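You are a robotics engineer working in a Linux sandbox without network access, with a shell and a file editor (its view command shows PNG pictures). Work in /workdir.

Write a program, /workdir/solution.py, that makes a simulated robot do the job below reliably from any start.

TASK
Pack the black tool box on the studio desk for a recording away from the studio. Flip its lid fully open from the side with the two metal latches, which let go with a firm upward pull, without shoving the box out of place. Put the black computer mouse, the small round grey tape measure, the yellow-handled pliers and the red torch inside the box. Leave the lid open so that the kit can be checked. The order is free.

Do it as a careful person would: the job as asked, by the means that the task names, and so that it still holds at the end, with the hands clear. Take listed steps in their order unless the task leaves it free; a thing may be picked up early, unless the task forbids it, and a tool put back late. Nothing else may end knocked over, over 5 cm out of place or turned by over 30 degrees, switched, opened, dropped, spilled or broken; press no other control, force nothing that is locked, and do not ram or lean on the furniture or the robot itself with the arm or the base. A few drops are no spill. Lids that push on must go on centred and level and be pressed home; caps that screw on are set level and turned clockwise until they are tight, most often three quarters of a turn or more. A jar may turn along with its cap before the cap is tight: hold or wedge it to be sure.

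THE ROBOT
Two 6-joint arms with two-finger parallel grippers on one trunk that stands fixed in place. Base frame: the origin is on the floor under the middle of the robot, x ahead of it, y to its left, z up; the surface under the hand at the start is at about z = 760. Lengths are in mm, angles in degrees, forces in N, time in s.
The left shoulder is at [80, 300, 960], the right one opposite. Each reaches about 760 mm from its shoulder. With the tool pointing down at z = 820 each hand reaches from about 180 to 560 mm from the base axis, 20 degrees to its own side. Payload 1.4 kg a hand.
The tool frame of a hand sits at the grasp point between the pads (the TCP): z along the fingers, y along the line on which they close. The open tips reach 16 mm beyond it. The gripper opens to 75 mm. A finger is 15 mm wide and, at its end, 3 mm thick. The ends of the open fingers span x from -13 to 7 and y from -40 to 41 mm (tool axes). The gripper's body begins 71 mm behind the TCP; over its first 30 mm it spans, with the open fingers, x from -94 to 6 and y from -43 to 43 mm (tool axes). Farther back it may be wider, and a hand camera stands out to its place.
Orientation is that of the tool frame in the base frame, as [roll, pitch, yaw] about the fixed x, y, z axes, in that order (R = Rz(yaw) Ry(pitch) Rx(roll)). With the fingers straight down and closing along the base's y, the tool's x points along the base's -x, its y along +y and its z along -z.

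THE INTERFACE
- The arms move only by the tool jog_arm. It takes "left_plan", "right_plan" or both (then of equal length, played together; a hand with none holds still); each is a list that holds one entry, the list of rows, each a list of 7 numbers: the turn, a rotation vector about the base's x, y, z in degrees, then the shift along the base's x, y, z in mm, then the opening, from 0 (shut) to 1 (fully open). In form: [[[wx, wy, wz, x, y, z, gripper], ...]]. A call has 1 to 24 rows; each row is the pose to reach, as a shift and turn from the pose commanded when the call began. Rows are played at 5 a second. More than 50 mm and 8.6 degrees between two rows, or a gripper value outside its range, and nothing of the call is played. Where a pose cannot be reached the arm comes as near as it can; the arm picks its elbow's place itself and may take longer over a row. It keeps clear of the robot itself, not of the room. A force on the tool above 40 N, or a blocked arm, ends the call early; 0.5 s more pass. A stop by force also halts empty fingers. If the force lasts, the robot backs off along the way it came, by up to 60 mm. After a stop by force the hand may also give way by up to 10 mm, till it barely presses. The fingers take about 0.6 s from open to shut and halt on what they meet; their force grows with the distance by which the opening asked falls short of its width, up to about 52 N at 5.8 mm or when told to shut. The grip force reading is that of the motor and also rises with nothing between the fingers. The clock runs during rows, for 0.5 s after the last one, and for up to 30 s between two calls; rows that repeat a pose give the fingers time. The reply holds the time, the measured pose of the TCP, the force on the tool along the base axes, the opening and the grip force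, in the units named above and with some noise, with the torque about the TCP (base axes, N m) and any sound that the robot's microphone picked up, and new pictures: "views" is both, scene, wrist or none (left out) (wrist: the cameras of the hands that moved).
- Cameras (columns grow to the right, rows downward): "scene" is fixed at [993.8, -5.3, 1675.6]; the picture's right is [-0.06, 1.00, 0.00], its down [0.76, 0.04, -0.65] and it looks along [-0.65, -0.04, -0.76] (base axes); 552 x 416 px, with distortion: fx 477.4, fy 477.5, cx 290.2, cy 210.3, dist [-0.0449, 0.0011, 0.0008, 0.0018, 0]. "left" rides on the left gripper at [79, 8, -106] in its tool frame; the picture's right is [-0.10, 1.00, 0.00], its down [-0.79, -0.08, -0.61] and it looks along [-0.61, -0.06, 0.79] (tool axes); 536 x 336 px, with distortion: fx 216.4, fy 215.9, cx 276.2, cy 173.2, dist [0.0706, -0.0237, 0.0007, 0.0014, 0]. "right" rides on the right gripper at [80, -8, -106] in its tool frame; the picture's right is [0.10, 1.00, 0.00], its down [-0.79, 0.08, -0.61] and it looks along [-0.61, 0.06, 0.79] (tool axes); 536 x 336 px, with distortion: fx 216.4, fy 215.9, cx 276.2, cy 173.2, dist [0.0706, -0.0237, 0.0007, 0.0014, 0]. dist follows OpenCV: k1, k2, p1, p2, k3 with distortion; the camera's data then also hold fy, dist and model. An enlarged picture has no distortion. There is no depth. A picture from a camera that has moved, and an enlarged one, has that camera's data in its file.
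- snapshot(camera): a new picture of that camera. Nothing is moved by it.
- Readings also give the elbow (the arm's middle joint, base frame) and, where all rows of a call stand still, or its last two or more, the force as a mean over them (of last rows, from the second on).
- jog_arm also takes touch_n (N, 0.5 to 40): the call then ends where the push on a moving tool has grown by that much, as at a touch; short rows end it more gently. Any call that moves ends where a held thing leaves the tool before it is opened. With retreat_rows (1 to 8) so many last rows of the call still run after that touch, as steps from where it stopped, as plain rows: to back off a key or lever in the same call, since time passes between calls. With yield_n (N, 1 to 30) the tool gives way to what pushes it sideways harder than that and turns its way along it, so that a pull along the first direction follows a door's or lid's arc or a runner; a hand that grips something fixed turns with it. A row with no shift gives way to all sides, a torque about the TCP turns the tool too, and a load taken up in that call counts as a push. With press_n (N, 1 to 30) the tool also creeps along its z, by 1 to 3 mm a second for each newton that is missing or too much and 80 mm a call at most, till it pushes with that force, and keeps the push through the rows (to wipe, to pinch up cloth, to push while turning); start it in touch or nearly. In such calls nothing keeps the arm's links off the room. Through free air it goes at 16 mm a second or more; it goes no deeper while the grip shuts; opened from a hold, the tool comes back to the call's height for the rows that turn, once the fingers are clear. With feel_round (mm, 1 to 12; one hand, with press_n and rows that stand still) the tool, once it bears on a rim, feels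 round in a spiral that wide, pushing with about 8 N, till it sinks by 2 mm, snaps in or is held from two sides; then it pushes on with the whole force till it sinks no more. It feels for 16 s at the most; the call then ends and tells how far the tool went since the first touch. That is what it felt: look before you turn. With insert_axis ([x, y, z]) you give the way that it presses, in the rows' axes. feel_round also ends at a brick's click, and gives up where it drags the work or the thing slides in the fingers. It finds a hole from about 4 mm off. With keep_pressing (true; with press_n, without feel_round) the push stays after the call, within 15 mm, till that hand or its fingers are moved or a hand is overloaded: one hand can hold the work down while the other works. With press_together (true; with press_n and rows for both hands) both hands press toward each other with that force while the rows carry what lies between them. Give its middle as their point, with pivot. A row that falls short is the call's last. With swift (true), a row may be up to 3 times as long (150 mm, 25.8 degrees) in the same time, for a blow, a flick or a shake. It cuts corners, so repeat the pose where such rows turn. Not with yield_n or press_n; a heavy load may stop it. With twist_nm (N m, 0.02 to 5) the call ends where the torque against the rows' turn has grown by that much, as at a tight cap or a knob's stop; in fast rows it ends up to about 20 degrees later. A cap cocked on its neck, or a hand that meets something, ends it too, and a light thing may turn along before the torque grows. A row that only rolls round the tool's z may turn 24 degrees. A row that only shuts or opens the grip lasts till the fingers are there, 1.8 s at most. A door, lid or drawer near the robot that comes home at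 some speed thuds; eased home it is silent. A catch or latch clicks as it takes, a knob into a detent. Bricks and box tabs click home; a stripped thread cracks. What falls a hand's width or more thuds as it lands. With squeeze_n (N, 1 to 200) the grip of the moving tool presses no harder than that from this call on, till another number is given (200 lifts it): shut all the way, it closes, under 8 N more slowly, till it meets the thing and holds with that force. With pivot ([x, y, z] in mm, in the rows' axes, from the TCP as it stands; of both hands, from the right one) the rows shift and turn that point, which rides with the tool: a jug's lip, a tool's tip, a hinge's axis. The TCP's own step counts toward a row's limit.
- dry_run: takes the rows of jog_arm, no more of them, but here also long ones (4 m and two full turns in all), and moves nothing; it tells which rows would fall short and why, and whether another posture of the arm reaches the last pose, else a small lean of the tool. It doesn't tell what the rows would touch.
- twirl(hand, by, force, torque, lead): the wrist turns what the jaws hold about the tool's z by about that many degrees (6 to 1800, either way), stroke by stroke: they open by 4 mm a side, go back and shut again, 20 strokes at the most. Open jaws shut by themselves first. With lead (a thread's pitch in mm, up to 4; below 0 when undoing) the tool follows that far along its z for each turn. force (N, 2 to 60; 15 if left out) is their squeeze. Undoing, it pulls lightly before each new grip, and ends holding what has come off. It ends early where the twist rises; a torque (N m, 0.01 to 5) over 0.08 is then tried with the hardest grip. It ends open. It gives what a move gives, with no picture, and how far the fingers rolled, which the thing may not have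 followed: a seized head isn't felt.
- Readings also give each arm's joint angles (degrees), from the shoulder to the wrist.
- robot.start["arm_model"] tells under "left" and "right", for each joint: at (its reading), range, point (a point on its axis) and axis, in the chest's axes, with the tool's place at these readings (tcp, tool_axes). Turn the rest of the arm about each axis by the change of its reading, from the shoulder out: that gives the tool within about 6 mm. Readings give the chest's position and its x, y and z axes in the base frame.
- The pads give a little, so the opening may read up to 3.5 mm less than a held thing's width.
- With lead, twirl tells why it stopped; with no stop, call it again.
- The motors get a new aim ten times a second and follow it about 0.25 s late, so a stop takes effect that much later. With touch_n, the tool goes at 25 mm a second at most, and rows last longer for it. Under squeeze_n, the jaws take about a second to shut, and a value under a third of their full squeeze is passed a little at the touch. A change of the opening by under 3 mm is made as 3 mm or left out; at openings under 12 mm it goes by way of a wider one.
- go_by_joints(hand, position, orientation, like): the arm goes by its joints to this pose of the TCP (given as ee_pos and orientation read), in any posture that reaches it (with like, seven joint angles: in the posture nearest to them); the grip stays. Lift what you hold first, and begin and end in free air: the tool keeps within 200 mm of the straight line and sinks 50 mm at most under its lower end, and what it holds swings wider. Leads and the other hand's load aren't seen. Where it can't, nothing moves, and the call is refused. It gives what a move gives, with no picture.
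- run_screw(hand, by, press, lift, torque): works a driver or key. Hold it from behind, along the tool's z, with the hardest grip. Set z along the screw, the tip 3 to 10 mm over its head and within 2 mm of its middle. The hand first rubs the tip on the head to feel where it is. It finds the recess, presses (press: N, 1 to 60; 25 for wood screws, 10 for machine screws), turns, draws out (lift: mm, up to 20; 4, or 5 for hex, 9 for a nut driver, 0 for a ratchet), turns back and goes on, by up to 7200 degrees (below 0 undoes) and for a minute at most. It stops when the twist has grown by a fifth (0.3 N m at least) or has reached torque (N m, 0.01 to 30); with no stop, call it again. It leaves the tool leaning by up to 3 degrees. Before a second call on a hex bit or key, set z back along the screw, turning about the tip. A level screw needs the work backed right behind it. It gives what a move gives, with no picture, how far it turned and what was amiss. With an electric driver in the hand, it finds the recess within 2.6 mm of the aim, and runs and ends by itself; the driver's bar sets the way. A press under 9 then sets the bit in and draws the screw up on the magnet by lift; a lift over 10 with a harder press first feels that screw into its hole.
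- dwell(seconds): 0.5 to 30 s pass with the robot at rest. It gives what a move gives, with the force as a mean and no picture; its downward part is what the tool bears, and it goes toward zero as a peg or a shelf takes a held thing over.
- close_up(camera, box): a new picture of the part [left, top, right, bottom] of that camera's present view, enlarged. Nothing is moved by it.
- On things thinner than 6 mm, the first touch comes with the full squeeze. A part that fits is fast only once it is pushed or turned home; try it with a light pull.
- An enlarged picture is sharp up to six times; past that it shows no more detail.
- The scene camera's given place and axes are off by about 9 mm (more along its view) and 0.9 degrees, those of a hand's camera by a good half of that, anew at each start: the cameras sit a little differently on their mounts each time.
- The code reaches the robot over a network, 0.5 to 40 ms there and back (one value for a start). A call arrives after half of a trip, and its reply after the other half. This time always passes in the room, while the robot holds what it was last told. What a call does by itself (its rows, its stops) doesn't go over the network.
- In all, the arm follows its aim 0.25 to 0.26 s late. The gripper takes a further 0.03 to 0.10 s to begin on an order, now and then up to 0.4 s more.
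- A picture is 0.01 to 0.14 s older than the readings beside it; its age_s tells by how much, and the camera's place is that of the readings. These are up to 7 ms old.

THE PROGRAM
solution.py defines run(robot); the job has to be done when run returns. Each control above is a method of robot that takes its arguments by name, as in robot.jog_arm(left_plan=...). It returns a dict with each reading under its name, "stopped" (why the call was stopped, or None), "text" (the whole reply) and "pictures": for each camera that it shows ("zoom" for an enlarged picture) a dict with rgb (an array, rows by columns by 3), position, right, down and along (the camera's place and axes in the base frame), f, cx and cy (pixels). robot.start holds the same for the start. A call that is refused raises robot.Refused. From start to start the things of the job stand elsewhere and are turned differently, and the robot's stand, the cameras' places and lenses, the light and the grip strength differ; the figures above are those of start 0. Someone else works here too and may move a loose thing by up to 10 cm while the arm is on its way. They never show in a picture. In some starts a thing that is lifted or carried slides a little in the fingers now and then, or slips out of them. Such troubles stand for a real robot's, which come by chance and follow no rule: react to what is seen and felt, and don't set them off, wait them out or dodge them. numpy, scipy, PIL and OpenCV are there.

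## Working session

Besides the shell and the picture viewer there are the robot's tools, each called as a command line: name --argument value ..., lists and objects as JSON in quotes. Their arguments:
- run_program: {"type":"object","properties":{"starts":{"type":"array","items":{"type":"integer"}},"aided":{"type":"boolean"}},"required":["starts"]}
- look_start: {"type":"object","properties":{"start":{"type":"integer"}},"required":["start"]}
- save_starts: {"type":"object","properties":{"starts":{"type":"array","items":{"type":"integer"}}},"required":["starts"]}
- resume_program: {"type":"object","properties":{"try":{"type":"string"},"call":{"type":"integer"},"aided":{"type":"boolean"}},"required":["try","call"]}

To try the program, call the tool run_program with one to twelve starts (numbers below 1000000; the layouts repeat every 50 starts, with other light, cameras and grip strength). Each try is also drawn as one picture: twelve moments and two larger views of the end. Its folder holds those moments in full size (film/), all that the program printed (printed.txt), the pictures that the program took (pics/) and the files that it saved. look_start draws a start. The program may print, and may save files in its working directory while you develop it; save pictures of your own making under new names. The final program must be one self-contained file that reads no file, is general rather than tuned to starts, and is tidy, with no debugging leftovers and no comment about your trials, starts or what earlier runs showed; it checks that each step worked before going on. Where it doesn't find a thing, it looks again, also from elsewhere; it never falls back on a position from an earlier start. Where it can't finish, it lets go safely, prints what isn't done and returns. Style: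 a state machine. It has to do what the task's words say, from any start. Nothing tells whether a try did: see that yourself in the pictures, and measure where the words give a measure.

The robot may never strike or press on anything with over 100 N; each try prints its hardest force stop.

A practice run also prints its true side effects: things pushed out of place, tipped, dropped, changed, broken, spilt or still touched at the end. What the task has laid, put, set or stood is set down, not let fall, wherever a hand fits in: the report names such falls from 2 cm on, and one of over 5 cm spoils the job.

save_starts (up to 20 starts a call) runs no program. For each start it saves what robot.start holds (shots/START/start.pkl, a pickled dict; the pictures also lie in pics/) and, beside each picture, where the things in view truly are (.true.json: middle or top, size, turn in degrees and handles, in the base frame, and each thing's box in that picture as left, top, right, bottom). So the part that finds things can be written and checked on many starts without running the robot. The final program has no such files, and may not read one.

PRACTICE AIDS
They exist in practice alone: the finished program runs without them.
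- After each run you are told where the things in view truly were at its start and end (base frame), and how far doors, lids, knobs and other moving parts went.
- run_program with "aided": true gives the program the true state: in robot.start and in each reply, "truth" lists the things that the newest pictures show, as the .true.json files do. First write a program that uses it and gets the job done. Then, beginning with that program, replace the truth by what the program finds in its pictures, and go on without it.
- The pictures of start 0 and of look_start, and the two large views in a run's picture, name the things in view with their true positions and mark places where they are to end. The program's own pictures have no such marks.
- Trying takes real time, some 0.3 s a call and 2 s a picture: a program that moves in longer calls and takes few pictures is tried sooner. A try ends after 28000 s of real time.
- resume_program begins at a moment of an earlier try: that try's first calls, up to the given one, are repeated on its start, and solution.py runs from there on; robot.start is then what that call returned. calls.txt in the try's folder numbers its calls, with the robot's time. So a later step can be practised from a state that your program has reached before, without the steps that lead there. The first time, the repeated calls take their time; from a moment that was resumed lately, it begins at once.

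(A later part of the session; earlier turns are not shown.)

View /workdir/view/v.png

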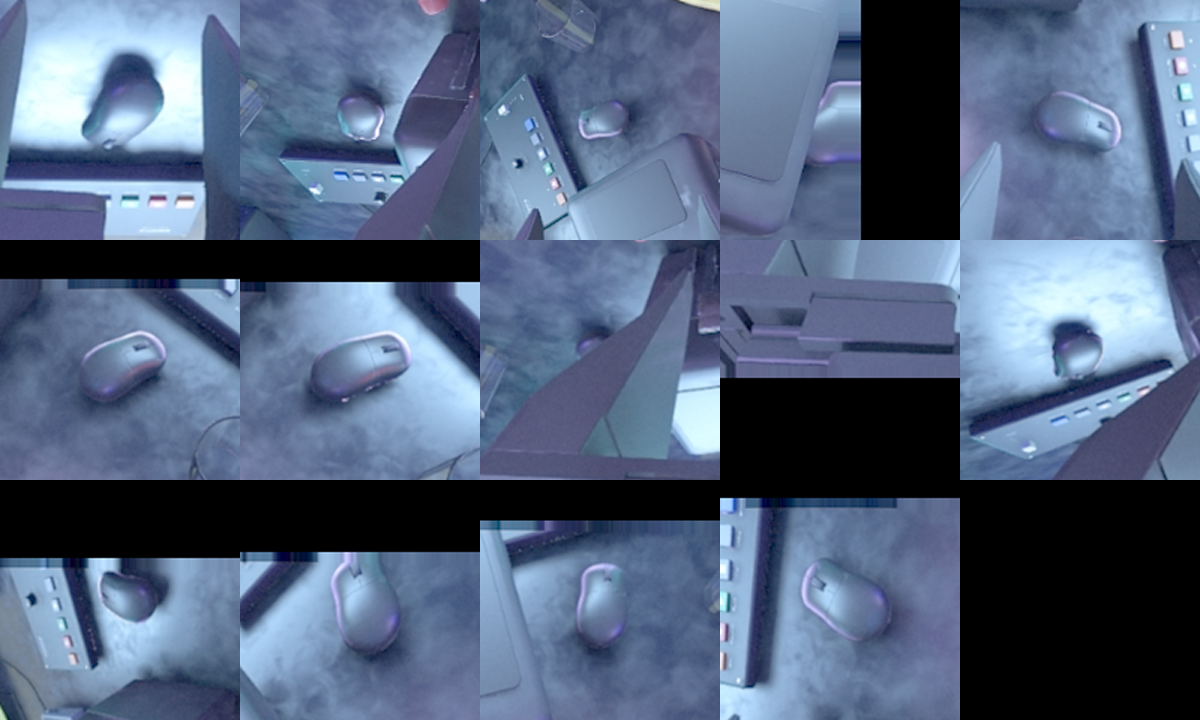

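```bash
cd /workdir; ls; ls dev; wc -l dev/p*.py dev/tail_log.py
```

```text
dev
pics
runs
shots
solution.py
start0
view
boxP.pkl
build.sh
common.py
data.py
dry.py
fake.py
feas.py
feas2.py
kin.py
lib0.py
mkck.py
mkstate.py
mont.py
off.py
ov_arm.py
p1_kin.py
p2_eye.py
p2b_cal.py
p2c_find.py
p3_arm.py
p4_box.py
p5_things.py
p6_job.py
probe_bot.py
probe_latch.py
sfm.py
sim.py
sim2.py
state.py
t1.py
t10.py
t11.py
t12.py
t13.py
t14.py
t15.py
t16.py
t17.py
t18.py
t19.py
t2.py
t20.py
t21.py
t22.py
t23.py
t24.py
t25.py
t3.py
t30.py
t31.py
t32.py
t33.py
t34.py
t35.py
t36.py
t4.py
t5.py
t6.py
t7.py
t8.py
t9.py
tail_lid.py
tail_log.py
tail_res.py
x1.py
x2.py
x3.py
x4.py
x5.py
x6.py
x7.py
x7lib.py
x8.py
x9.py
  269 dev/p1_kin.py
  130 dev/p2_eye.py
   98 dev/p2b_cal.py
  125 dev/p2c_find.py
  147 dev/p3_arm.py
  200 dev/p4_box.py
   35 dev/p5_things.py
  238 dev/p6_job.py
   51 dev/probe_bot.py
   40 dev/probe_latch.py
   55 dev/tail_log.py
 1388 total
```

```bash
cd /workdir; cat dev/p1_kin.py
```

```text
import copy
import functools
import itertools

import cv2
import numpy as np
from scipy.spatial.transform import Rotation

DESK = 760.0
OPEN = 75.0
UP = np.array([0.0, 0.0, 1.0])
SIDES = {"left": 1.0, "right": -1.0}
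RANDOM = np.random.default_rng(1)


# ---------------------------------------------------------------- geometry

def unit(v):
    v = np.asarray(v, float)
    return v / np.maximum(np.linalg.norm(v, axis=-1, keepdims=True), 1e-9)


def turn(axis, degrees):
    """Rotation matrix (or a stack of them) about an axis."""
    vectors = np.multiply.outer(np.asarray(degrees, float), unit(axis))
    return Rotation.from_rotvec(vectors.reshape(-1, 3), degrees=True).as_matrix().reshape(vectors.shape[:-1] + (3, 3))


def rotvec(matrix):
    return Rotation.from_matrix(matrix).as_rotvec(degrees=True)


def rotmat(vector):
    return Rotation.from_rotvec(vector, degrees=True).as_matrix()


def wrap(degrees, period=360.0):
    return (degrees + period / 2) % period - period / 2


def about(axis, degrees):
    """Rotation matrices about the x (0), y (1) or z (2) axis."""
    angle = np.radians(np.asarray(degrees, float))
    i, j = (axis + 1) % 3, (axis + 2) % 3
    matrix = np.zeros(angle.shape + (3, 3))
    matrix[..., axis, axis] = 1
    matrix[..., i, i] = matrix[..., j, j] = np.cos(angle)
    matrix[..., j, i], matrix[..., i, j] = np.sin(angle), -np.sin(angle)
    return matrix


def apply(matrix, vector):
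    return (matrix @ np.asarray(vector, float)[..., None])[..., 0]


def tool_axes(yaw, tilt=0.0, lean=0.0):
    """Fingers down with the camera behind them, seen along `yaw`; `tilt` swings
    the fingers forward about the closing line, `lean` swings them sideways."""
    return about(2, yaw) @ about(0, lean) @ about(1, 180.0 - np.asarray(tilt))


def grid(*axes):
    return np.stack(np.meshgrid(*axes, indexing="ij"), -1).reshape(-1, len(axes)).astype(float)


def pose_of(frame, point, axes=np.eye(3)):
    """A point and axes given in a frame (origin, axes), in the base frame."""
    return frame[0] + apply(frame[1], point), frame[1] @ axes


def climb(score, points, spread, rounds=6, keep=8, children=200, low=-np.inf, high=np.inf):
    """Best point and score of a random search that narrows round the best of `points`."""
    values = score(points)
    for i in range(rounds):
        best = np.argsort(-values)[:keep]
        noise = RANDOM.normal(size=(children, points.shape[1]))
        noise *= (RANDOM.uniform(size=noise.shape) < 0.7) * np.multiply(spread, 0.15 ** (i / rounds))
        new = np.clip(points[RANDOM.choice(best, children)] + noise, low, high)
        points, values = np.vstack([points[best], new]), np.append(values[best], score(new))
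    return points[values.argmax()], values.max()


def search(score, low, high, count=2000, rounds=6):
    """Best point and score between two corners."""
    low, high = np.array(low, float), np.array(high, float)
    points = RANDOM.uniform(low, high, (count, len(low)))
    return climb(score, points, 0.12 * (high - low), rounds, max(count // 200, 8), max(count // 6, 200), low, high)


# -------------------------------------------------------------- kinematics
# Joints: base yaw, shoulder, elbow, wrist pitch, wrist yaw, roll (degrees).

Q_LOW = np.array([-120.0, -88.0, 2.0, -88.0, -88.0, -118.0])
Q_HIGH = np.array([120.0, 118.0, 175.0, 88.0, 88.0, 118.0])
SHOULDER, UPPER_ARM, FOREARM, WRIST, HAND, CRANK = 20.0, 264.0, 252.2, 74.0, 166.3, 44.0
FOREARM_BEND = np.arctan2(60.0, 245.0)


def arm_base(side):
    return np.array([60.0, 300.0 * SIDES[side], 960.0])


def forward(side, q):
    """TCP, tool axes and the points (shoulder, elbow, forearm root, wrist, wrist centre, wrist motor)."""
    yaw, shoulder, elbow, pitch, swing, roll = np.moveaxis(np.radians(q), -1, 0)[..., None]
    out = np.concatenate([np.cos(yaw), np.sin(yaw), 0 * yaw], -1)
    across = np.cross(UP, out)

    def along(angle):
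        return np.sin(angle) * out + np.cos(angle) * UP

    slope = shoulder + elbow + pitch
    p_shoulder = arm_base(side) + SHOULDER * out
    p_elbow = p_shoulder + UPPER_ARM * along(shoulder)
    p_wrist = p_elbow + FOREARM * along(shoulder + elbow - FOREARM_BEND)
    p_centre = p_wrist + WRIST * along(slope)
    z = np.cos(swing) * along(slope) + np.sin(swing) * across
    x0 = along(slope + np.pi / 2)
    x = np.cos(roll) * x0 + np.sin(roll) * np.cross(z, x0)
    p_root = p_elbow + 60 * along(shoulder + elbow - np.pi / 2)
    points = np.stack([p_shoulder, p_elbow, p_root, p_wrist, p_centre, p_centre - 84 * x0], -2)
    return p_centre + HAND * z + CRANK * x, np.stack([x, np.cross(z, x), z], -1), points


def inverse(side, p, axes, nearest=False):
    """Joint angles for a tool pose (or a stack of them); out of reach they are NaN, or the nearest."""
    x, z = axes[..., 0], axes[..., 2]
    w = p - HAND * z - CRANK * x - arm_base(side)
    x, z = np.broadcast_to(x, w.shape), np.broadcast_to(z, w.shape)
    yaw = np.arctan2(w[..., 1], w[..., 0])
    out = np.stack([np.cos(yaw), np.sin(yaw), 0 * yaw], -1)
    swing = np.arcsin(np.clip((z * np.cross(UP, out)).sum(-1), -1, 1))
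    slope = np.arctan2((z * out).sum(-1), z[..., 2]) % (2 * np.pi)
    r = (w * out).sum(-1) - WRIST * np.sin(slope) - SHOULDER
    h = w[..., 2] - WRIST * np.cos(slope)
    cosine = (r * r + h * h - UPPER_ARM ** 2 - FOREARM ** 2) / (2 * UPPER_ARM * FOREARM)
    bend = np.arccos(np.clip(cosine, -1, 1) if nearest else np.where(abs(cosine) <= 1, cosine, np.nan))
    shoulder = np.arctan2(r, h) - np.arctan2(FOREARM * np.sin(bend), UPPER_ARM + FOREARM * np.cos(bend))
    elbow = bend + FOREARM_BEND
    x0 = np.cos(slope)[..., None] * out - np.sin(slope)[..., None] * UP
    roll = np.arctan2((x * np.cross(z, x0)).sum(-1), (x * x0).sum(-1))
    return np.degrees(np.stack([yaw, shoulder, elbow, slope - shoulder - elbow, swing, roll], -1))


def joint_room(q):
    """Degrees left to the nearest joint limit or to the stretched elbow."""
    room = np.minimum(q - Q_LOW, Q_HIGH - q).min(-1)
    return np.nan_to_num(np.minimum(room, (q[..., 2] - 25.0) / 2), nan=-99.0)


# -------------------------------------------------------------- collisions

class Solid:
    """A box with rounded edges; with zero half sizes also a capsule or a ball."""

    def __init__(self, centre, half=(0, 0, 0), axes=np.eye(3), radius=0.0):
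        self.centre, self.half = np.asarray(centre, float), np.asarray(half, float)
        self.axes, self.radius = axes, radius

    def distance(self, points):
        d = abs((points - self.centre) @ self.axes) - self.half
        outside = np.maximum(d, 0)
        return np.sqrt((outside * outside).sum(-1)) + np.minimum(d.max(-1), 0) - self.radius

    def hides(self, eye, points):
        start, ray = (eye - self.centre) @ self.axes, (points - eye) @ self.axes + 1e-9
        a, b = (-self.half - self.radius - start) / ray, (self.half + self.radius - start) / ray
        return np.maximum(np.minimum(a, b).max(-1), 0) < np.minimum(np.maximum(a, b).min(-1), 1)


class Balls:
    """Several balls as one obstacle."""

    def __init__(self, centres, radii):
        self.centres, self.radii = centres, radii

    def distance(self, points):
        squares = (points * points).sum(-1)[..., None] - 2 * points @ self.centres.T + (self.centres ** 2).sum(-1)
        return (np.sqrt(np.maximum(squares, 0)) - self.radii).min(-1)


DESK_TOP = Solid([700, 0, DESK - 100], [1500, 1500, 100])
CHEST = Solid([50, 0, 835], [128, 445, 40])
MAST = Solid([0, 0, 1300], [0, 0, 450], radius=40)


def hand_balls(opening):
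    """Balls (x, y, z, radius) in the tool frame that cover fingers, body and camera."""
    finger = [(2, 12, 4), (-6, 12, 4), (1, -2, 5), (-16, -2, 5), (-1, -20, 7), (-30, -20, 7),
              (-3, -42, 10), (-27, -42, 10), (-51, -42, 10), (-6, -68, 13), (-44, -68, 13), (-82, -68, 13)]
    balls = [(x, s * (opening / 2 + r - 2), z, r) for x, z, r in finger for s in (-1, 1)]
    balls += [(x, y, -86, 18) for x in (-12, -76) for y in (-27, 0, 27)]
    balls += [(-44, 0, -120, 33), (2, 0, -126, 9), (26, 0, -123, 9), (52, 0, -120, 9), (84, 0, -113, 22)]
    return np.array(balls, float)


ARM_MIX = np.array([(1 - t, t, 0, 0, 0, 0) for t in (0.4, 0.6, 0.8, 1.0)]
                   + [(0, 0, 1 - t, t, 0, 0) for t in np.linspace(0, 1, 8)]
                   + [(0, 0, 0, 0.5, 0.5, 0), (0, 0, 0, 0, 1, 0), (0, 0, 0, 0, 0.45, 0.55), (0, 0, 0, 0, 0, 1)])
ARM_RADII = np.array([40] * 4 + [36] * 7 + [42, 36, 35, 39, 39], float)


def arm_balls(side, q, hand):
    """Centres (..., n, 3) and radii (n) of balls over the whole arm; `hand` are those in the tool frame."""
    tcp, axes, points = forward(side, q)
    centres = [tcp[..., None, :] + hand[:, :3] @ np.swapaxes(axes, -1, -2), ARM_MIX @ points]
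    return np.concatenate(centres, -2), np.concatenate([hand[:, 3], ARM_RADII])


def clearance(side, q, hand, solids):
    """Smallest gap in mm between the arm and the solids, for each posture."""
    centres, radii = arm_balls(side, np.nan_to_num(q), hand)
    gaps = [(solid.distance(centres) - radii).min(-1) for solid in solids]
    return np.where(np.isnan(q).any(-1), -99.0, np.min(gaps, 0))


Q_WEIGHT = np.array([1.0, 1.0, 0.8, 0.6, 0.5, 0.3])


def joint_line(a, b, step=2.0):
    count = int(np.linalg.norm((b - a) * Q_WEIGHT) / step) + 1
    return a + (b - a) * np.linspace(0, 1, count + 1)[:, None]


def find_path(start, goal, is_free, rounds=1200):
    """Corners of a free path in joint space (two random trees, then short cuts), or None."""
    def passable(a, b):
        return is_free(joint_line(a, b)).all()

    if passable(start, goal):
        return [start, goal]
    trees = [([start], [None]), ([goal], [None])]

    def grow(tree, target):
        nodes, parents = tree
        near = int(np.argmin(np.linalg.norm((np.array(nodes) - target) * Q_WEIGHT, axis=1)))
        line = joint_line(nodes[near], target)
        free = np.append(is_free(line), False)
        reach = int(np.argmin(free)) - 1
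        if reach > 0:
            nodes.append(line[reach] if reach == len(line) - 1 else line[(reach + 1) * 2 // 3])
            parents.append(near)
        return reach > 0, reach == len(line) - 1

    def branch(tree):
        nodes, parents = tree
        index, out = len(nodes) - 1, []
        while index is not None:
            out.append(nodes[index])
            index = parents[index]
        return out

    for i in range(rounds):
        middle = start + (goal - start) * RANDOM.uniform()
        spread = np.array([15, 25, 25, 30, 20, 20]) * (0.5 + min(i / 150, 1.5))
        target = np.clip(middle + RANDOM.normal(size=6) * spread, Q_LOW + 5, Q_HIGH - 5)
        first, second = trees[i % 2], trees[1 - i % 2]
        if grow(first, target)[0] and grow(second, first[0][-1])[1]:
            break
    else:
        return None
    path = branch(trees[0])[::-1] + branch(trees[1])[1:]
    for _ in range(40):
        i, j = sorted(RANDOM.choice(len(path) - 1, 2))
        a = path[i] + (path[i + 1] - path[i]) * RANDOM.uniform()
        b = path[j] + (path[j + 1] - path[j]) * RANDOM.uniform()
        if i < j and passable(a, b):
            path = path[:i + 1] + [a, b] + path[j + 1:]
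    return path
```

```bash
cd /workdir; cat dev/p2_eye.py dev/p2b_cal.py dev/p2c_find.py
```

```text
# ---------------------------------------------------------------- pictures

GRIPPER_OUTLINE = np.array([(210, 128), (232, 128), (240, 245), (310, 245), (312, 135), (342, 135),
                            (480, 260), (470, 336), (80, 336), (70, 255)])
CHANNELS = {"grey": ((1 / 3, 1 / 3, 1 / 3), 0.012), "red": ((1, -0.7, -0.3), 0.07), "yellow": ((0.4, 0.6, -1), 0.07)}


def blur(image, sigma):
    return cv2.GaussianBlur(image, (0, 0), sigma)


def reading_pose(reply, side):
    return (np.array(reply[side + "_ee_pos"], float),
            Rotation.from_euler("xyz", reply[side + "_orientation"], degrees=True).as_matrix())


class View:
    """A hand camera's picture without distortion; `position` and `axes` are set by the calibration."""

    def __init__(self, side, reply):
        picture = reply["pictures"][side]
        tcp, tool = reading_pose(reply, side)
        self.side, self.q = side, inverse(side, tcp, tool, nearest=True)
        self.position = np.array(picture["position"], float)
        self.axes = np.stack([picture["right"], picture["down"], picture["along"]], 1).astype(float)
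        self.mount = (tool.T @ (self.position - tcp), tool.T @ self.axes)
        self.focal = np.array([picture["f"], picture.get("fy", picture["f"])], float)
        self.middle = np.array([picture["cx"], picture["cy"]], float)
        lens = np.array([[self.focal[0], 0, self.middle[0]], [0, self.focal[1], self.middle[1]], [0, 0, 1]])
        height, width = picture["rgb"].shape[:2]
        maps = cv2.initUndistortRectifyMap(lens, np.array(picture.get("dist", np.zeros(5)), float), None, lens,
                                           (width, height), cv2.CV_32FC1)
        self.rgb = cv2.remap(np.ascontiguousarray(picture["rgb"]), *maps, cv2.INTER_CUBIC, None, cv2.BORDER_REPLICATE)
        self.mask = ((maps[0] > 2) & (maps[0] < width - 3) & (maps[1] > 2) & (maps[1] < height - 3)).astype(np.uint8)
        cv2.fillPoly(self.mask, [GRIPPER_OUTLINE], 0)
        self.fields = {}

    def pixels(self, points):
        seen = (points - self.position) @ self.axes
        return (seen[..., :2] / np.maximum(seen[..., 2:], 1) * self.focal + self.middle).astype(np.float32)

    def shows(self, points, screens=()):
        pixels = self.pixels(points)
        inside = ((pixels > -15) & (pixels < np.add(self.mask.shape[::-1], 15))).all(1)
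        return inside & ~np.any([screen.hides(self.position, points) for screen in screens], 0)

    def field(self, channel, sigma):
        if (channel, sigma) not in self.fields:
            self.fields[channel, sigma] = edge_field(self.edges(channel), self.mask, sigma)
        return self.fields[channel, sigma]

    def slopes(self, channel):
        image = blur(np.log(self.rgb.astype(np.float32) + 10) @ np.float32(CHANNELS[channel][0]), 0.9)
        return cv2.Scharr(image, -1, 1, 0) / 32, cv2.Scharr(image, -1, 0, 1) / 32

    def edges(self, channel):
        """Edge strength times (cos, sin) of twice the edge's angle, so that its polarity does not matter."""
        gx, gy = self.slopes(channel)
        norm = 3.0 * blur(gx * gx + gy * gy, 3.5) + CHANNELS[channel][1] ** 2
        return np.dstack([(gx * gx - gy * gy) / norm, 2 * gx * gy / norm])

    def busy(self):
        """How much goes on near each pixel, beside the mask."""
        square = np.hypot(*self.slopes("grey")) ** 2
        return np.dstack([blur(square / (square + 0.06 ** 2), 2) * self.mask, self.mask]).astype(np.float32)

    def features(self):
        """Rays and descriptors of the picture's distinctive points."""
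        grey = (255 * np.sqrt(self.rgb.mean(2) / 255)).astype(np.uint8)
        points, found = cv2.SIFT_create(1500, contrastThreshold=0.012).detectAndCompute(grey, self.mask)
        if len(points) < 2:
            return np.zeros((2, 3)), np.zeros((2, 128), np.float32)
        flat = (np.array([point.pt for point in points]) - self.middle) / self.focal
        return np.c_[flat, np.ones(len(flat))], np.sqrt(found / found.sum(1, keepdims=True))


# ------------------------------------------------------------ edge matching
# A shape is a table of edge pieces: point, tangent, facing, rounding radius
# and the cosine down to which the piece faces the camera.

def edge(corners, facing, radius=0.0, limit=0.1, step=10.0):
    """Pieces along a polyline; `facing` is a direction or a function of the points."""
    corners = np.array(corners, float)
    run = np.r_[0, np.cumsum(np.linalg.norm(np.diff(corners, axis=0), axis=1))]
    stops = np.linspace(0, run[-1], max(int(round(run[-1] / step)), 1) + 1)
    ends = np.stack([np.interp(stops, run, column) for column in corners.T], 1)
    points = (ends[1:] + ends[:-1]) / 2
    faces = unit(facing(points) if callable(facing) else np.tile(facing, (len(points), 1)))
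    return np.c_[points, unit(np.diff(ends, axis=0)), faces, np.tile([radius, limit], (len(points), 1))]


def mirrored(shape, axis):
    flip = np.ones(11)
    flip[[axis, axis + 3, axis + 6]] = -1
    return np.vstack([shape, shape * flip])


def edge_field(edges, mask, sigma):
    soft = blur(edges * mask[..., None], sigma) * (1 + sigma * sigma) ** 0.4 if sigma else edges * mask[..., None]
    return np.dstack([soft, mask]).astype(np.float32)


def project_edges(shape, centres, axes, view):
    """Pixels, picture normals and weights of a shape's pieces, for a stack of poses."""
    shape = shape.astype(np.float32)
    point, tangent, facing, (radius, limit) = shape[:, :3], shape[:, 3:6], shape[:, 6:9], shape[:, 9:].T
    back = np.swapaxes(axes, -1, -2)
    ray = point - apply(back, view.position - centres).astype(np.float32)[:, None]
    depth = np.sqrt(np.einsum("nek,nek->ne", ray, ray))
    normal = np.cross(tangent, ray)
    length = np.sqrt(np.einsum("nek,nek->ne", normal, normal)) + 1e-6
    side = np.einsum("nek,ek->ne", normal, facing) / length
    shown = np.where(radius > 0, abs(side), -np.einsum("nek,ek->ne", ray, facing) / depth) > limit
    to_camera = (back @ view.axes).astype(np.float32)
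    seen = (ray + normal * (np.sign(side) * radius / length)[..., None]) @ to_camera
    normal = (normal @ to_camera)[..., :2]
    pixels = seen[..., :2] / np.maximum(seen[..., 2:], 1) * np.float32(view.focal) + np.float32(view.middle)
    return pixels, normal, shown * length / depth * np.minimum(1, 330 / depth)


def edge_support(shape, centres, axes, view, field):
    """For each piece of the shape: how much edge the picture shows along it, and how much it could show."""
    pixels, normal, weight = project_edges(shape, centres, axes, view)
    found = cv2.remap(field, pixels, None, cv2.INTER_LINEAR)
    nx, ny = normal[..., 0], normal[..., 1]
    along = (found[..., 0] * (nx * nx - ny * ny) + found[..., 1] * 2 * nx * ny) / (nx * nx + ny * ny + 1e-6)
    return weight * along, weight * found[..., 2]


# ------------------------------------------------------------- calibration

FINGER_EDGES = mirrored(np.vstack([edge(line, (1, 0, 0), limit=-2, step=4) for line in (
    [(5.7, 37.5, 5), (11.2, 37.5, -50)], [(-14.1, 37.5, 5), (-39.8, 37.5, -35)], [(7, 42.9, -8), (7, 57.7, -45)])]), 1)


def camera_shift(views):
    """How far a hand's camera sits from its stated place, from the open fingers in its pictures."""
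    edges = np.mean([view.edges("grey") for view in views], 0)
    camera = copy.copy(views[0])
    camera.position, camera.axes = camera.mount
    shifts = grid(*[np.arange(-12, 13, 2.4)] * 3)
    for sigma in (2.0, 0.0):
        field = edge_field(edges, np.ones_like(camera.mask), sigma)

        def score(x):
            found, shown = edge_support(FINGER_EDGES, x, np.tile(np.eye(3), (len(x), 1, 1)), camera, field)
            return found.sum(1) / shown.sum(1)

        shifts = climb(score, shifts, 1.5, children=100)[0][None]
    return -shifts[0]


def match_views(views):
    """Index pairs of views and the rays in which both see the same point."""
    features = [view.features() for view in views]
    rows = []
    for (i, (rays_a, marks_a)), (j, (rays_b, marks_b)) in itertools.combinations(enumerate(features), 2):
        distance = np.sqrt(np.maximum(2 - 2 * marks_a @ marks_b.T, 0))
        nearest = distance.argmin(1)
        first, second = np.partition(distance, 1, axis=1)[:, :2].T
        good = (first < 0.78 * second) & (distance.argmin(0)[nearest] == np.arange(len(nearest)))
        if good.sum() < 10:
            continue
        a, b = rays_a[good], rays_b[nearest[good]]
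        agree = cv2.findEssentialMat(a[:, :2].copy(), b[:, :2].copy(), np.eye(3), cv2.RANSAC, 0.999, 0.005)[1]
        if agree is not None and agree.sum() >= 10:
            rows += [(i, j, *a[k], *b[k]) for k in RANDOM.permutation(np.flatnonzero(agree))[:50]]
    rows = np.array(rows).reshape(-1, 8)
    return rows[:, :2].astype(int), unit(rows[:, 2:5]), unit(rows[:, 5:])


class Calibration:
    """What the readings of one arm are off by: its joints' zeros and its camera's seat."""

    SPREAD = np.array([2.0] * 6 + [0.5] * 3 + [0.8] * 3)
    PLAY = np.array([0.1, 0.12, 0.15, 0.25, 0.2, 0.2])

    def __init__(self):
        self.values, self.shift = np.zeros(12), np.zeros(3)

    def camera(self, view, values, play=0.0):
        tcp, tool, _ = forward(view.side, view.q + values[..., :6] + play)
        seat = tool @ rotmat(values[..., 6:9])
        return tcp + apply(seat, view.mount[0] + self.shift + values[..., 9:]), seat @ view.mount[1]


def calibrate(views, calibrations):
    """Fit both arms' calibrations so that matched rays meet; returns how many of them do."""
    for side, calibration in calibrations.items():
        calibration.shift = camera_shift([view for view in views if view.side == side])
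    pairs, rays_a, rays_b = match_views(views)
    first = {side: 12 * i for i, side in enumerate(calibrations)}
    spread = np.r_[np.tile(Calibration.SPREAD, 2), np.tile(Calibration.PLAY, len(views))]

    def cameras(x):
        poses = [calibrations[view.side].camera(view, x[:, first[view.side]:][:, :12], x[:, 24 + 6 * i:][:, :6])
                 for i, view in enumerate(views)]
        return (np.stack(part, 1) for part in zip(*poses))

    def misses(x):
        """Pixels by which each pair of rays misses, and by which their crossing lies off the desk."""
        position, axes = cameras(x)
        a, b = apply(axes[:, pairs[:, 0]], rays_a), apply(axes[:, pairs[:, 1]], rays_b)
        origin_a, origin_b = position[:, pairs[:, 0]], position[:, pairs[:, 1]]
        base = unit(origin_b - origin_a)
        normal_a, normal_b = np.cross(base, a), np.cross(base, b)
        skew = (normal_a * b).sum(-1) / np.sqrt((normal_a ** 2 + normal_b ** 2).sum(-1) + 1e-12)
        spot = origin_a + a * ((DESK - origin_a[..., 2]) / np.minimum(a[..., 2], -0.05))[..., None]
        along = (np.cross(b, unit(spot - origin_b)) * unit(normal_b)).sum(-1)
        return views[0].focal[0] * np.concatenate([skew, along], -1)

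    x = np.zeros(len(spread))
    for scale in (15, 8, 4, 2, 1, 0.7, 0.5, 0.5, 0.5, 0.5, 0.5, 0.5):
        trials = misses(x + np.vstack([0 * x, 0.01 * np.diag(spread)]))
        miss, slope = trials[0], (trials[1:] - trials[0]) / 0.01
        skew, along = np.split(miss, 2)
        weight = 1 / (scale ** 2 + skew ** 2) / (1 + (skew / (4 * scale)) ** 2)
        weight = np.r_[weight, weight * 0.5 * (scale <= 1) / (1 + (along / 1.5) ** 2) ** 2]
        step = np.linalg.solve((slope * weight) @ slope.T + np.eye(len(x)), (slope * weight) @ miss + x / spread)
        x -= step * spread
    for side, calibration in calibrations.items():
        calibration.values = x[first[side]:][:12]
    for view, position, axes in zip(views, *(part[0] for part in cameras(x[None]))):
        view.position, view.axes = position, axes
    return int((abs(skew) < 1).sum())


# ------------------------------------------------------------------ shapes
# A thing's frame has its origin on the surface under it and x along its length.

def arc(centre, radius, plane, start=0, end=360):
    angle = np.radians(np.linspace(start, end, 25))
    return np.array(centre) + radius * (np.outer(np.cos(angle), np.eye(3)[plane[0]]) + np.outer(np.sin(angle), np.eye(3)[plane[1]]))


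def fourfold(*pieces):
    return mirrored(mirrored(np.vstack(pieces), 0), 1)


def mouse_shape():
    core = np.vstack([arc((29, 0, 10), 11, (0, 1), 0, 90), [(5, 10, 17)], arc((-24.3, 0, 16), 13.8, (0, 1), 90, 180)])
    outline = edge(core, lambda p: p * [1, 1, 0] - np.clip(p, [-24.3, 0, 0], [29, 0, 0]), 16, 0, step=8)
    wheel = edge([(17.5, 0, 32.5), (17.5, 3.7, 32.5), (36, 3.7, 29.5), (36, 0, 29.5)], UP, limit=0.3, step=5)
    return mirrored(np.vstack([outline, wheel]), 1)


def tape_shape():
    hub = np.array([0, 0, 33.5])
    rim = edge(arc(hub + [0, 16, 0], 25, (0, 2), -50, 230), lambda p: unit((p - hub) * [1, 0, 1]) + [0, 1, 0], 4.5, 0.5, step=14)
    face = edge(arc(hub + [0, 17.5, 0], 28, (0, 2)), (0, 1, 0), limit=0.25, step=14)
    ends = [edge([hub - [0, 12, 0], hub + [0, 12, 0]], (s, 0, 0), 34.3, 0.3, step=8) for s in (-1, 1)]
    return np.vstack([mirrored(np.vstack([rim, face]), 1)] + ends)


def torch_shape():
    return mirrored(np.vstack([edge([(-78, 0, 15), (18, 0, 18.5)], (0, 1, 0), 16, 0, step=16),
                               edge([(45, 0, 22), (80, 0, 22)], (0, 1, 0), 22.5, 0, step=12),
                               edge([(-76, 0, 15), (-76, 12, 15)], (-1, 0, 0), 8, 0, step=6),
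                               edge([(74, 0, 22), (74, 18, 22)], (1, 0, 0), 10, 0, step=9)]), 1)


def pliers_shape():
    grips = [edge([(-80, 20.5, 8), (-35, 20.7, 8), (12, 15.4, 8)], (0, s, 0), 7.9, 0, step=16) for s in (-1, 1)]
    return mirrored(np.vstack(grips + [edge([(-83.6, 16.5, 8), (-83.6, 24.5, 8)], (-1, 0, 0), 2, 0, step=4),
                                       edge([(16.4, 10.4, 8), (16.4, 19.4, 8)], (1, 0, 0), 2, 0, step=4)]), 1)


# The box's x runs along its hinge, its y from the latches to the hinge.
BODY_EDGES = fourfold(edge([(0, 98.5, 0), (120, 98.5, 0)], (0, 1, 0), step=30),
                      edge([(193.5, 0, 0), (193.5, 80, 0)], (1, 0, 0), step=27),
                      edge([(178, 81.8, 15), (183.3, 87.1, 120)], (1, 1, 0), 16.7, 0.6, step=26),
                      edge([(0, 103.9, 123), (85, 103.9, 123)], (0, 1, 0), step=21),
                      edge([(150, 103.9, 123), (180, 103.9, 123)], (0, 1, 0), step=30),
                      edge([(198.6, 0, 123), (198.6, 85, 123)], (1, 0, 0), step=21))
LID_EDGES = fourfold(edge([(0, 92.3, 161.7), (175, 92.3, 161.7)], (0, 1, 1), 10.9, 0.6, step=25),
                     edge([(187.7, 0, 161.7), (187.7, 80, 161.7)], (1, 0, 1), 10.9, 0.6, step=20),
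                     edge([(99.7, 0, 178.4), (99.7, 55, 178.4)], UP, step=27),
                     edge([(179.7, 0, 178.4), (179.7, 55, 178.4)], UP, step=27),
                     edge([(108, 63.7, 178.4), (170, 63.7, 178.4)], UP, step=21))
LATCH_EDGES = mirrored(np.vstack([
    edge([(94, -105.5, 108), (132, -105.5, 108), (132, -105.5, 143), (94, -105.5, 143), (94, -105.5, 108)], (0, -1, 0), step=12),
    edge([(0, -101, 129), (32, -101, 129)], (0, -1, 0.3), step=12),
    edge([(110, 104.4, 125), (148, 104.4, 125)], (0, 1, 0.3), step=6)]), 0)


# ----------------------------------------------------------------- finding

def frames(places, level=DESK):
    """Origins and axes of places given as (x, y, yaw)."""
    return np.c_[places[:, :2], np.full(len(places), level)], about(2, places[:, 2])


def agreement(shape, channel, sigma, views, origins, axes, screens=()):
    """For each pose, how well the views bear the shape out; a few strong edges count less than a whole outline."""
    found, shown = total = np.zeros((2, len(origins), len(shape)), np.float32)
    middles = origins + apply(axes, shape[:, :3].mean(0))
    for view in views:
        seen = np.flatnonzero(view.shows(middles, screens))
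        for part in np.split(seen, np.arange(1500, len(seen), 1500)) if len(seen) else ():
            total[:, part] += edge_support(shape, origins[part], axes[part], view, view.field(channel, sigma))
    support = 1 - np.exp(-4 * np.maximum(found / (shown + 0.05), -0.2))
    return (support * np.sqrt(shown)).sum(1) / (np.sqrt(shown).sum(1) + 0.35 * len(shape))


class Look:
    """How a kind of thing shows in pictures; `clear` are the half sizes of an oval of plain desk round it."""

    def __init__(self, shape, channel="grey", clear=None, step=(9, 9, 15)):
        self.shape, self.channel, self.step = shape, channel, np.array(step, float)
        self.ring = None if clear is None else arc((0, 0, 0), 1, (0, 1))[1::2] * (*clear, 0)

    def clutter(self, views, origins, axes, screens):
        total = np.tile([0.3, 1.0], (len(origins), 1))
        for view in views if self.ring is not None else ():
            seen = np.flatnonzero(view.shows(origins + 20 * UP, screens))
            for part in np.split(seen, np.arange(9000, len(seen), 9000)) if len(seen) else ():
                pixels = view.pixels(origins[part, None] + self.ring @ np.swapaxes(axes[part], 1, 2))
                total[part] += cv2.remap(view.busy, pixels, None, cv2.INTER_LINEAR).sum(1)
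        return np.maximum(total[:, 0] / total[:, 1] - 0.3, 0)

    def locate(self, views, low, high, screens=(), level=DESK, tries=8):
        """The best places (x, y, yaw) between two corners, with their scores, best first."""
        def score(places, sigma, thin=1, weight=0.0):
            poses = frames(places, level)
            value = agreement(self.shape[::thin], self.channel, sigma, views, *poses, screens)
            return value - weight * self.clutter(views, *poses, screens) if weight else value

        places = grid(*map(np.arange, (*low, 0), (*np.add(high, 1), 180), self.step))
        for screen in screens:
            places = places[screen.distance(frames(places, level + 10)[0]) > 10]
        values, found = score(places, 2.5, 2, 0.4), []
        for _ in range(min(tries, len(places))):
            peak = places[values.argmax()]
            values[np.linalg.norm((places - peak)[:, :2], axis=1) < 3 * self.step[0]] = -1
            flipped = peak + np.append(2 * (about(2, peak[2]) @ self.shape[:, :3].mean(0))[:2], 180)
            ends = [climb(lambda x: score(x, 1.2), start[None], 0.7 * self.step, 4, 4, 60)[0] for start in (peak, flipped)]
            place = max((climb(lambda x: score(x, 0.6), end[None], 1.5, 4, 4, 40) for end in ends), key=lambda end: end[1])[0]
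            found.append((place, score(place[None], 0.6, 1, 0.6)[0]))
        return sorted(found, key=lambda end: -end[1])


def round_shape(rings, walls):
    """An upright vessel from its rings (height, radius) and straight walls (from, to, radius)."""
    return np.vstack([edge(arc((0, 0, z), r, (0, 1)), UP, limit=-2, step=14) for z, r in rings]
                     + [edge([(0, 0, a), (0, 0, b)], (s, 0, 0), r, -1, step=14) for a, b, r in walls for s in (-1, 1)])


BOX_LOOK = Look(np.vstack([BODY_EDGES, LID_EDGES]), step=(14, 14, 5))
CUP_LOOK = Look(round_shape([(92, 38)], [(8, 88, 38)]), step=(7, 7, 180))
BOTTLE_LOOK = Look(round_shape([(212, 15)], [(10, 150, 32), (195, 212, 15)]), step=(7, 7, 180))
```

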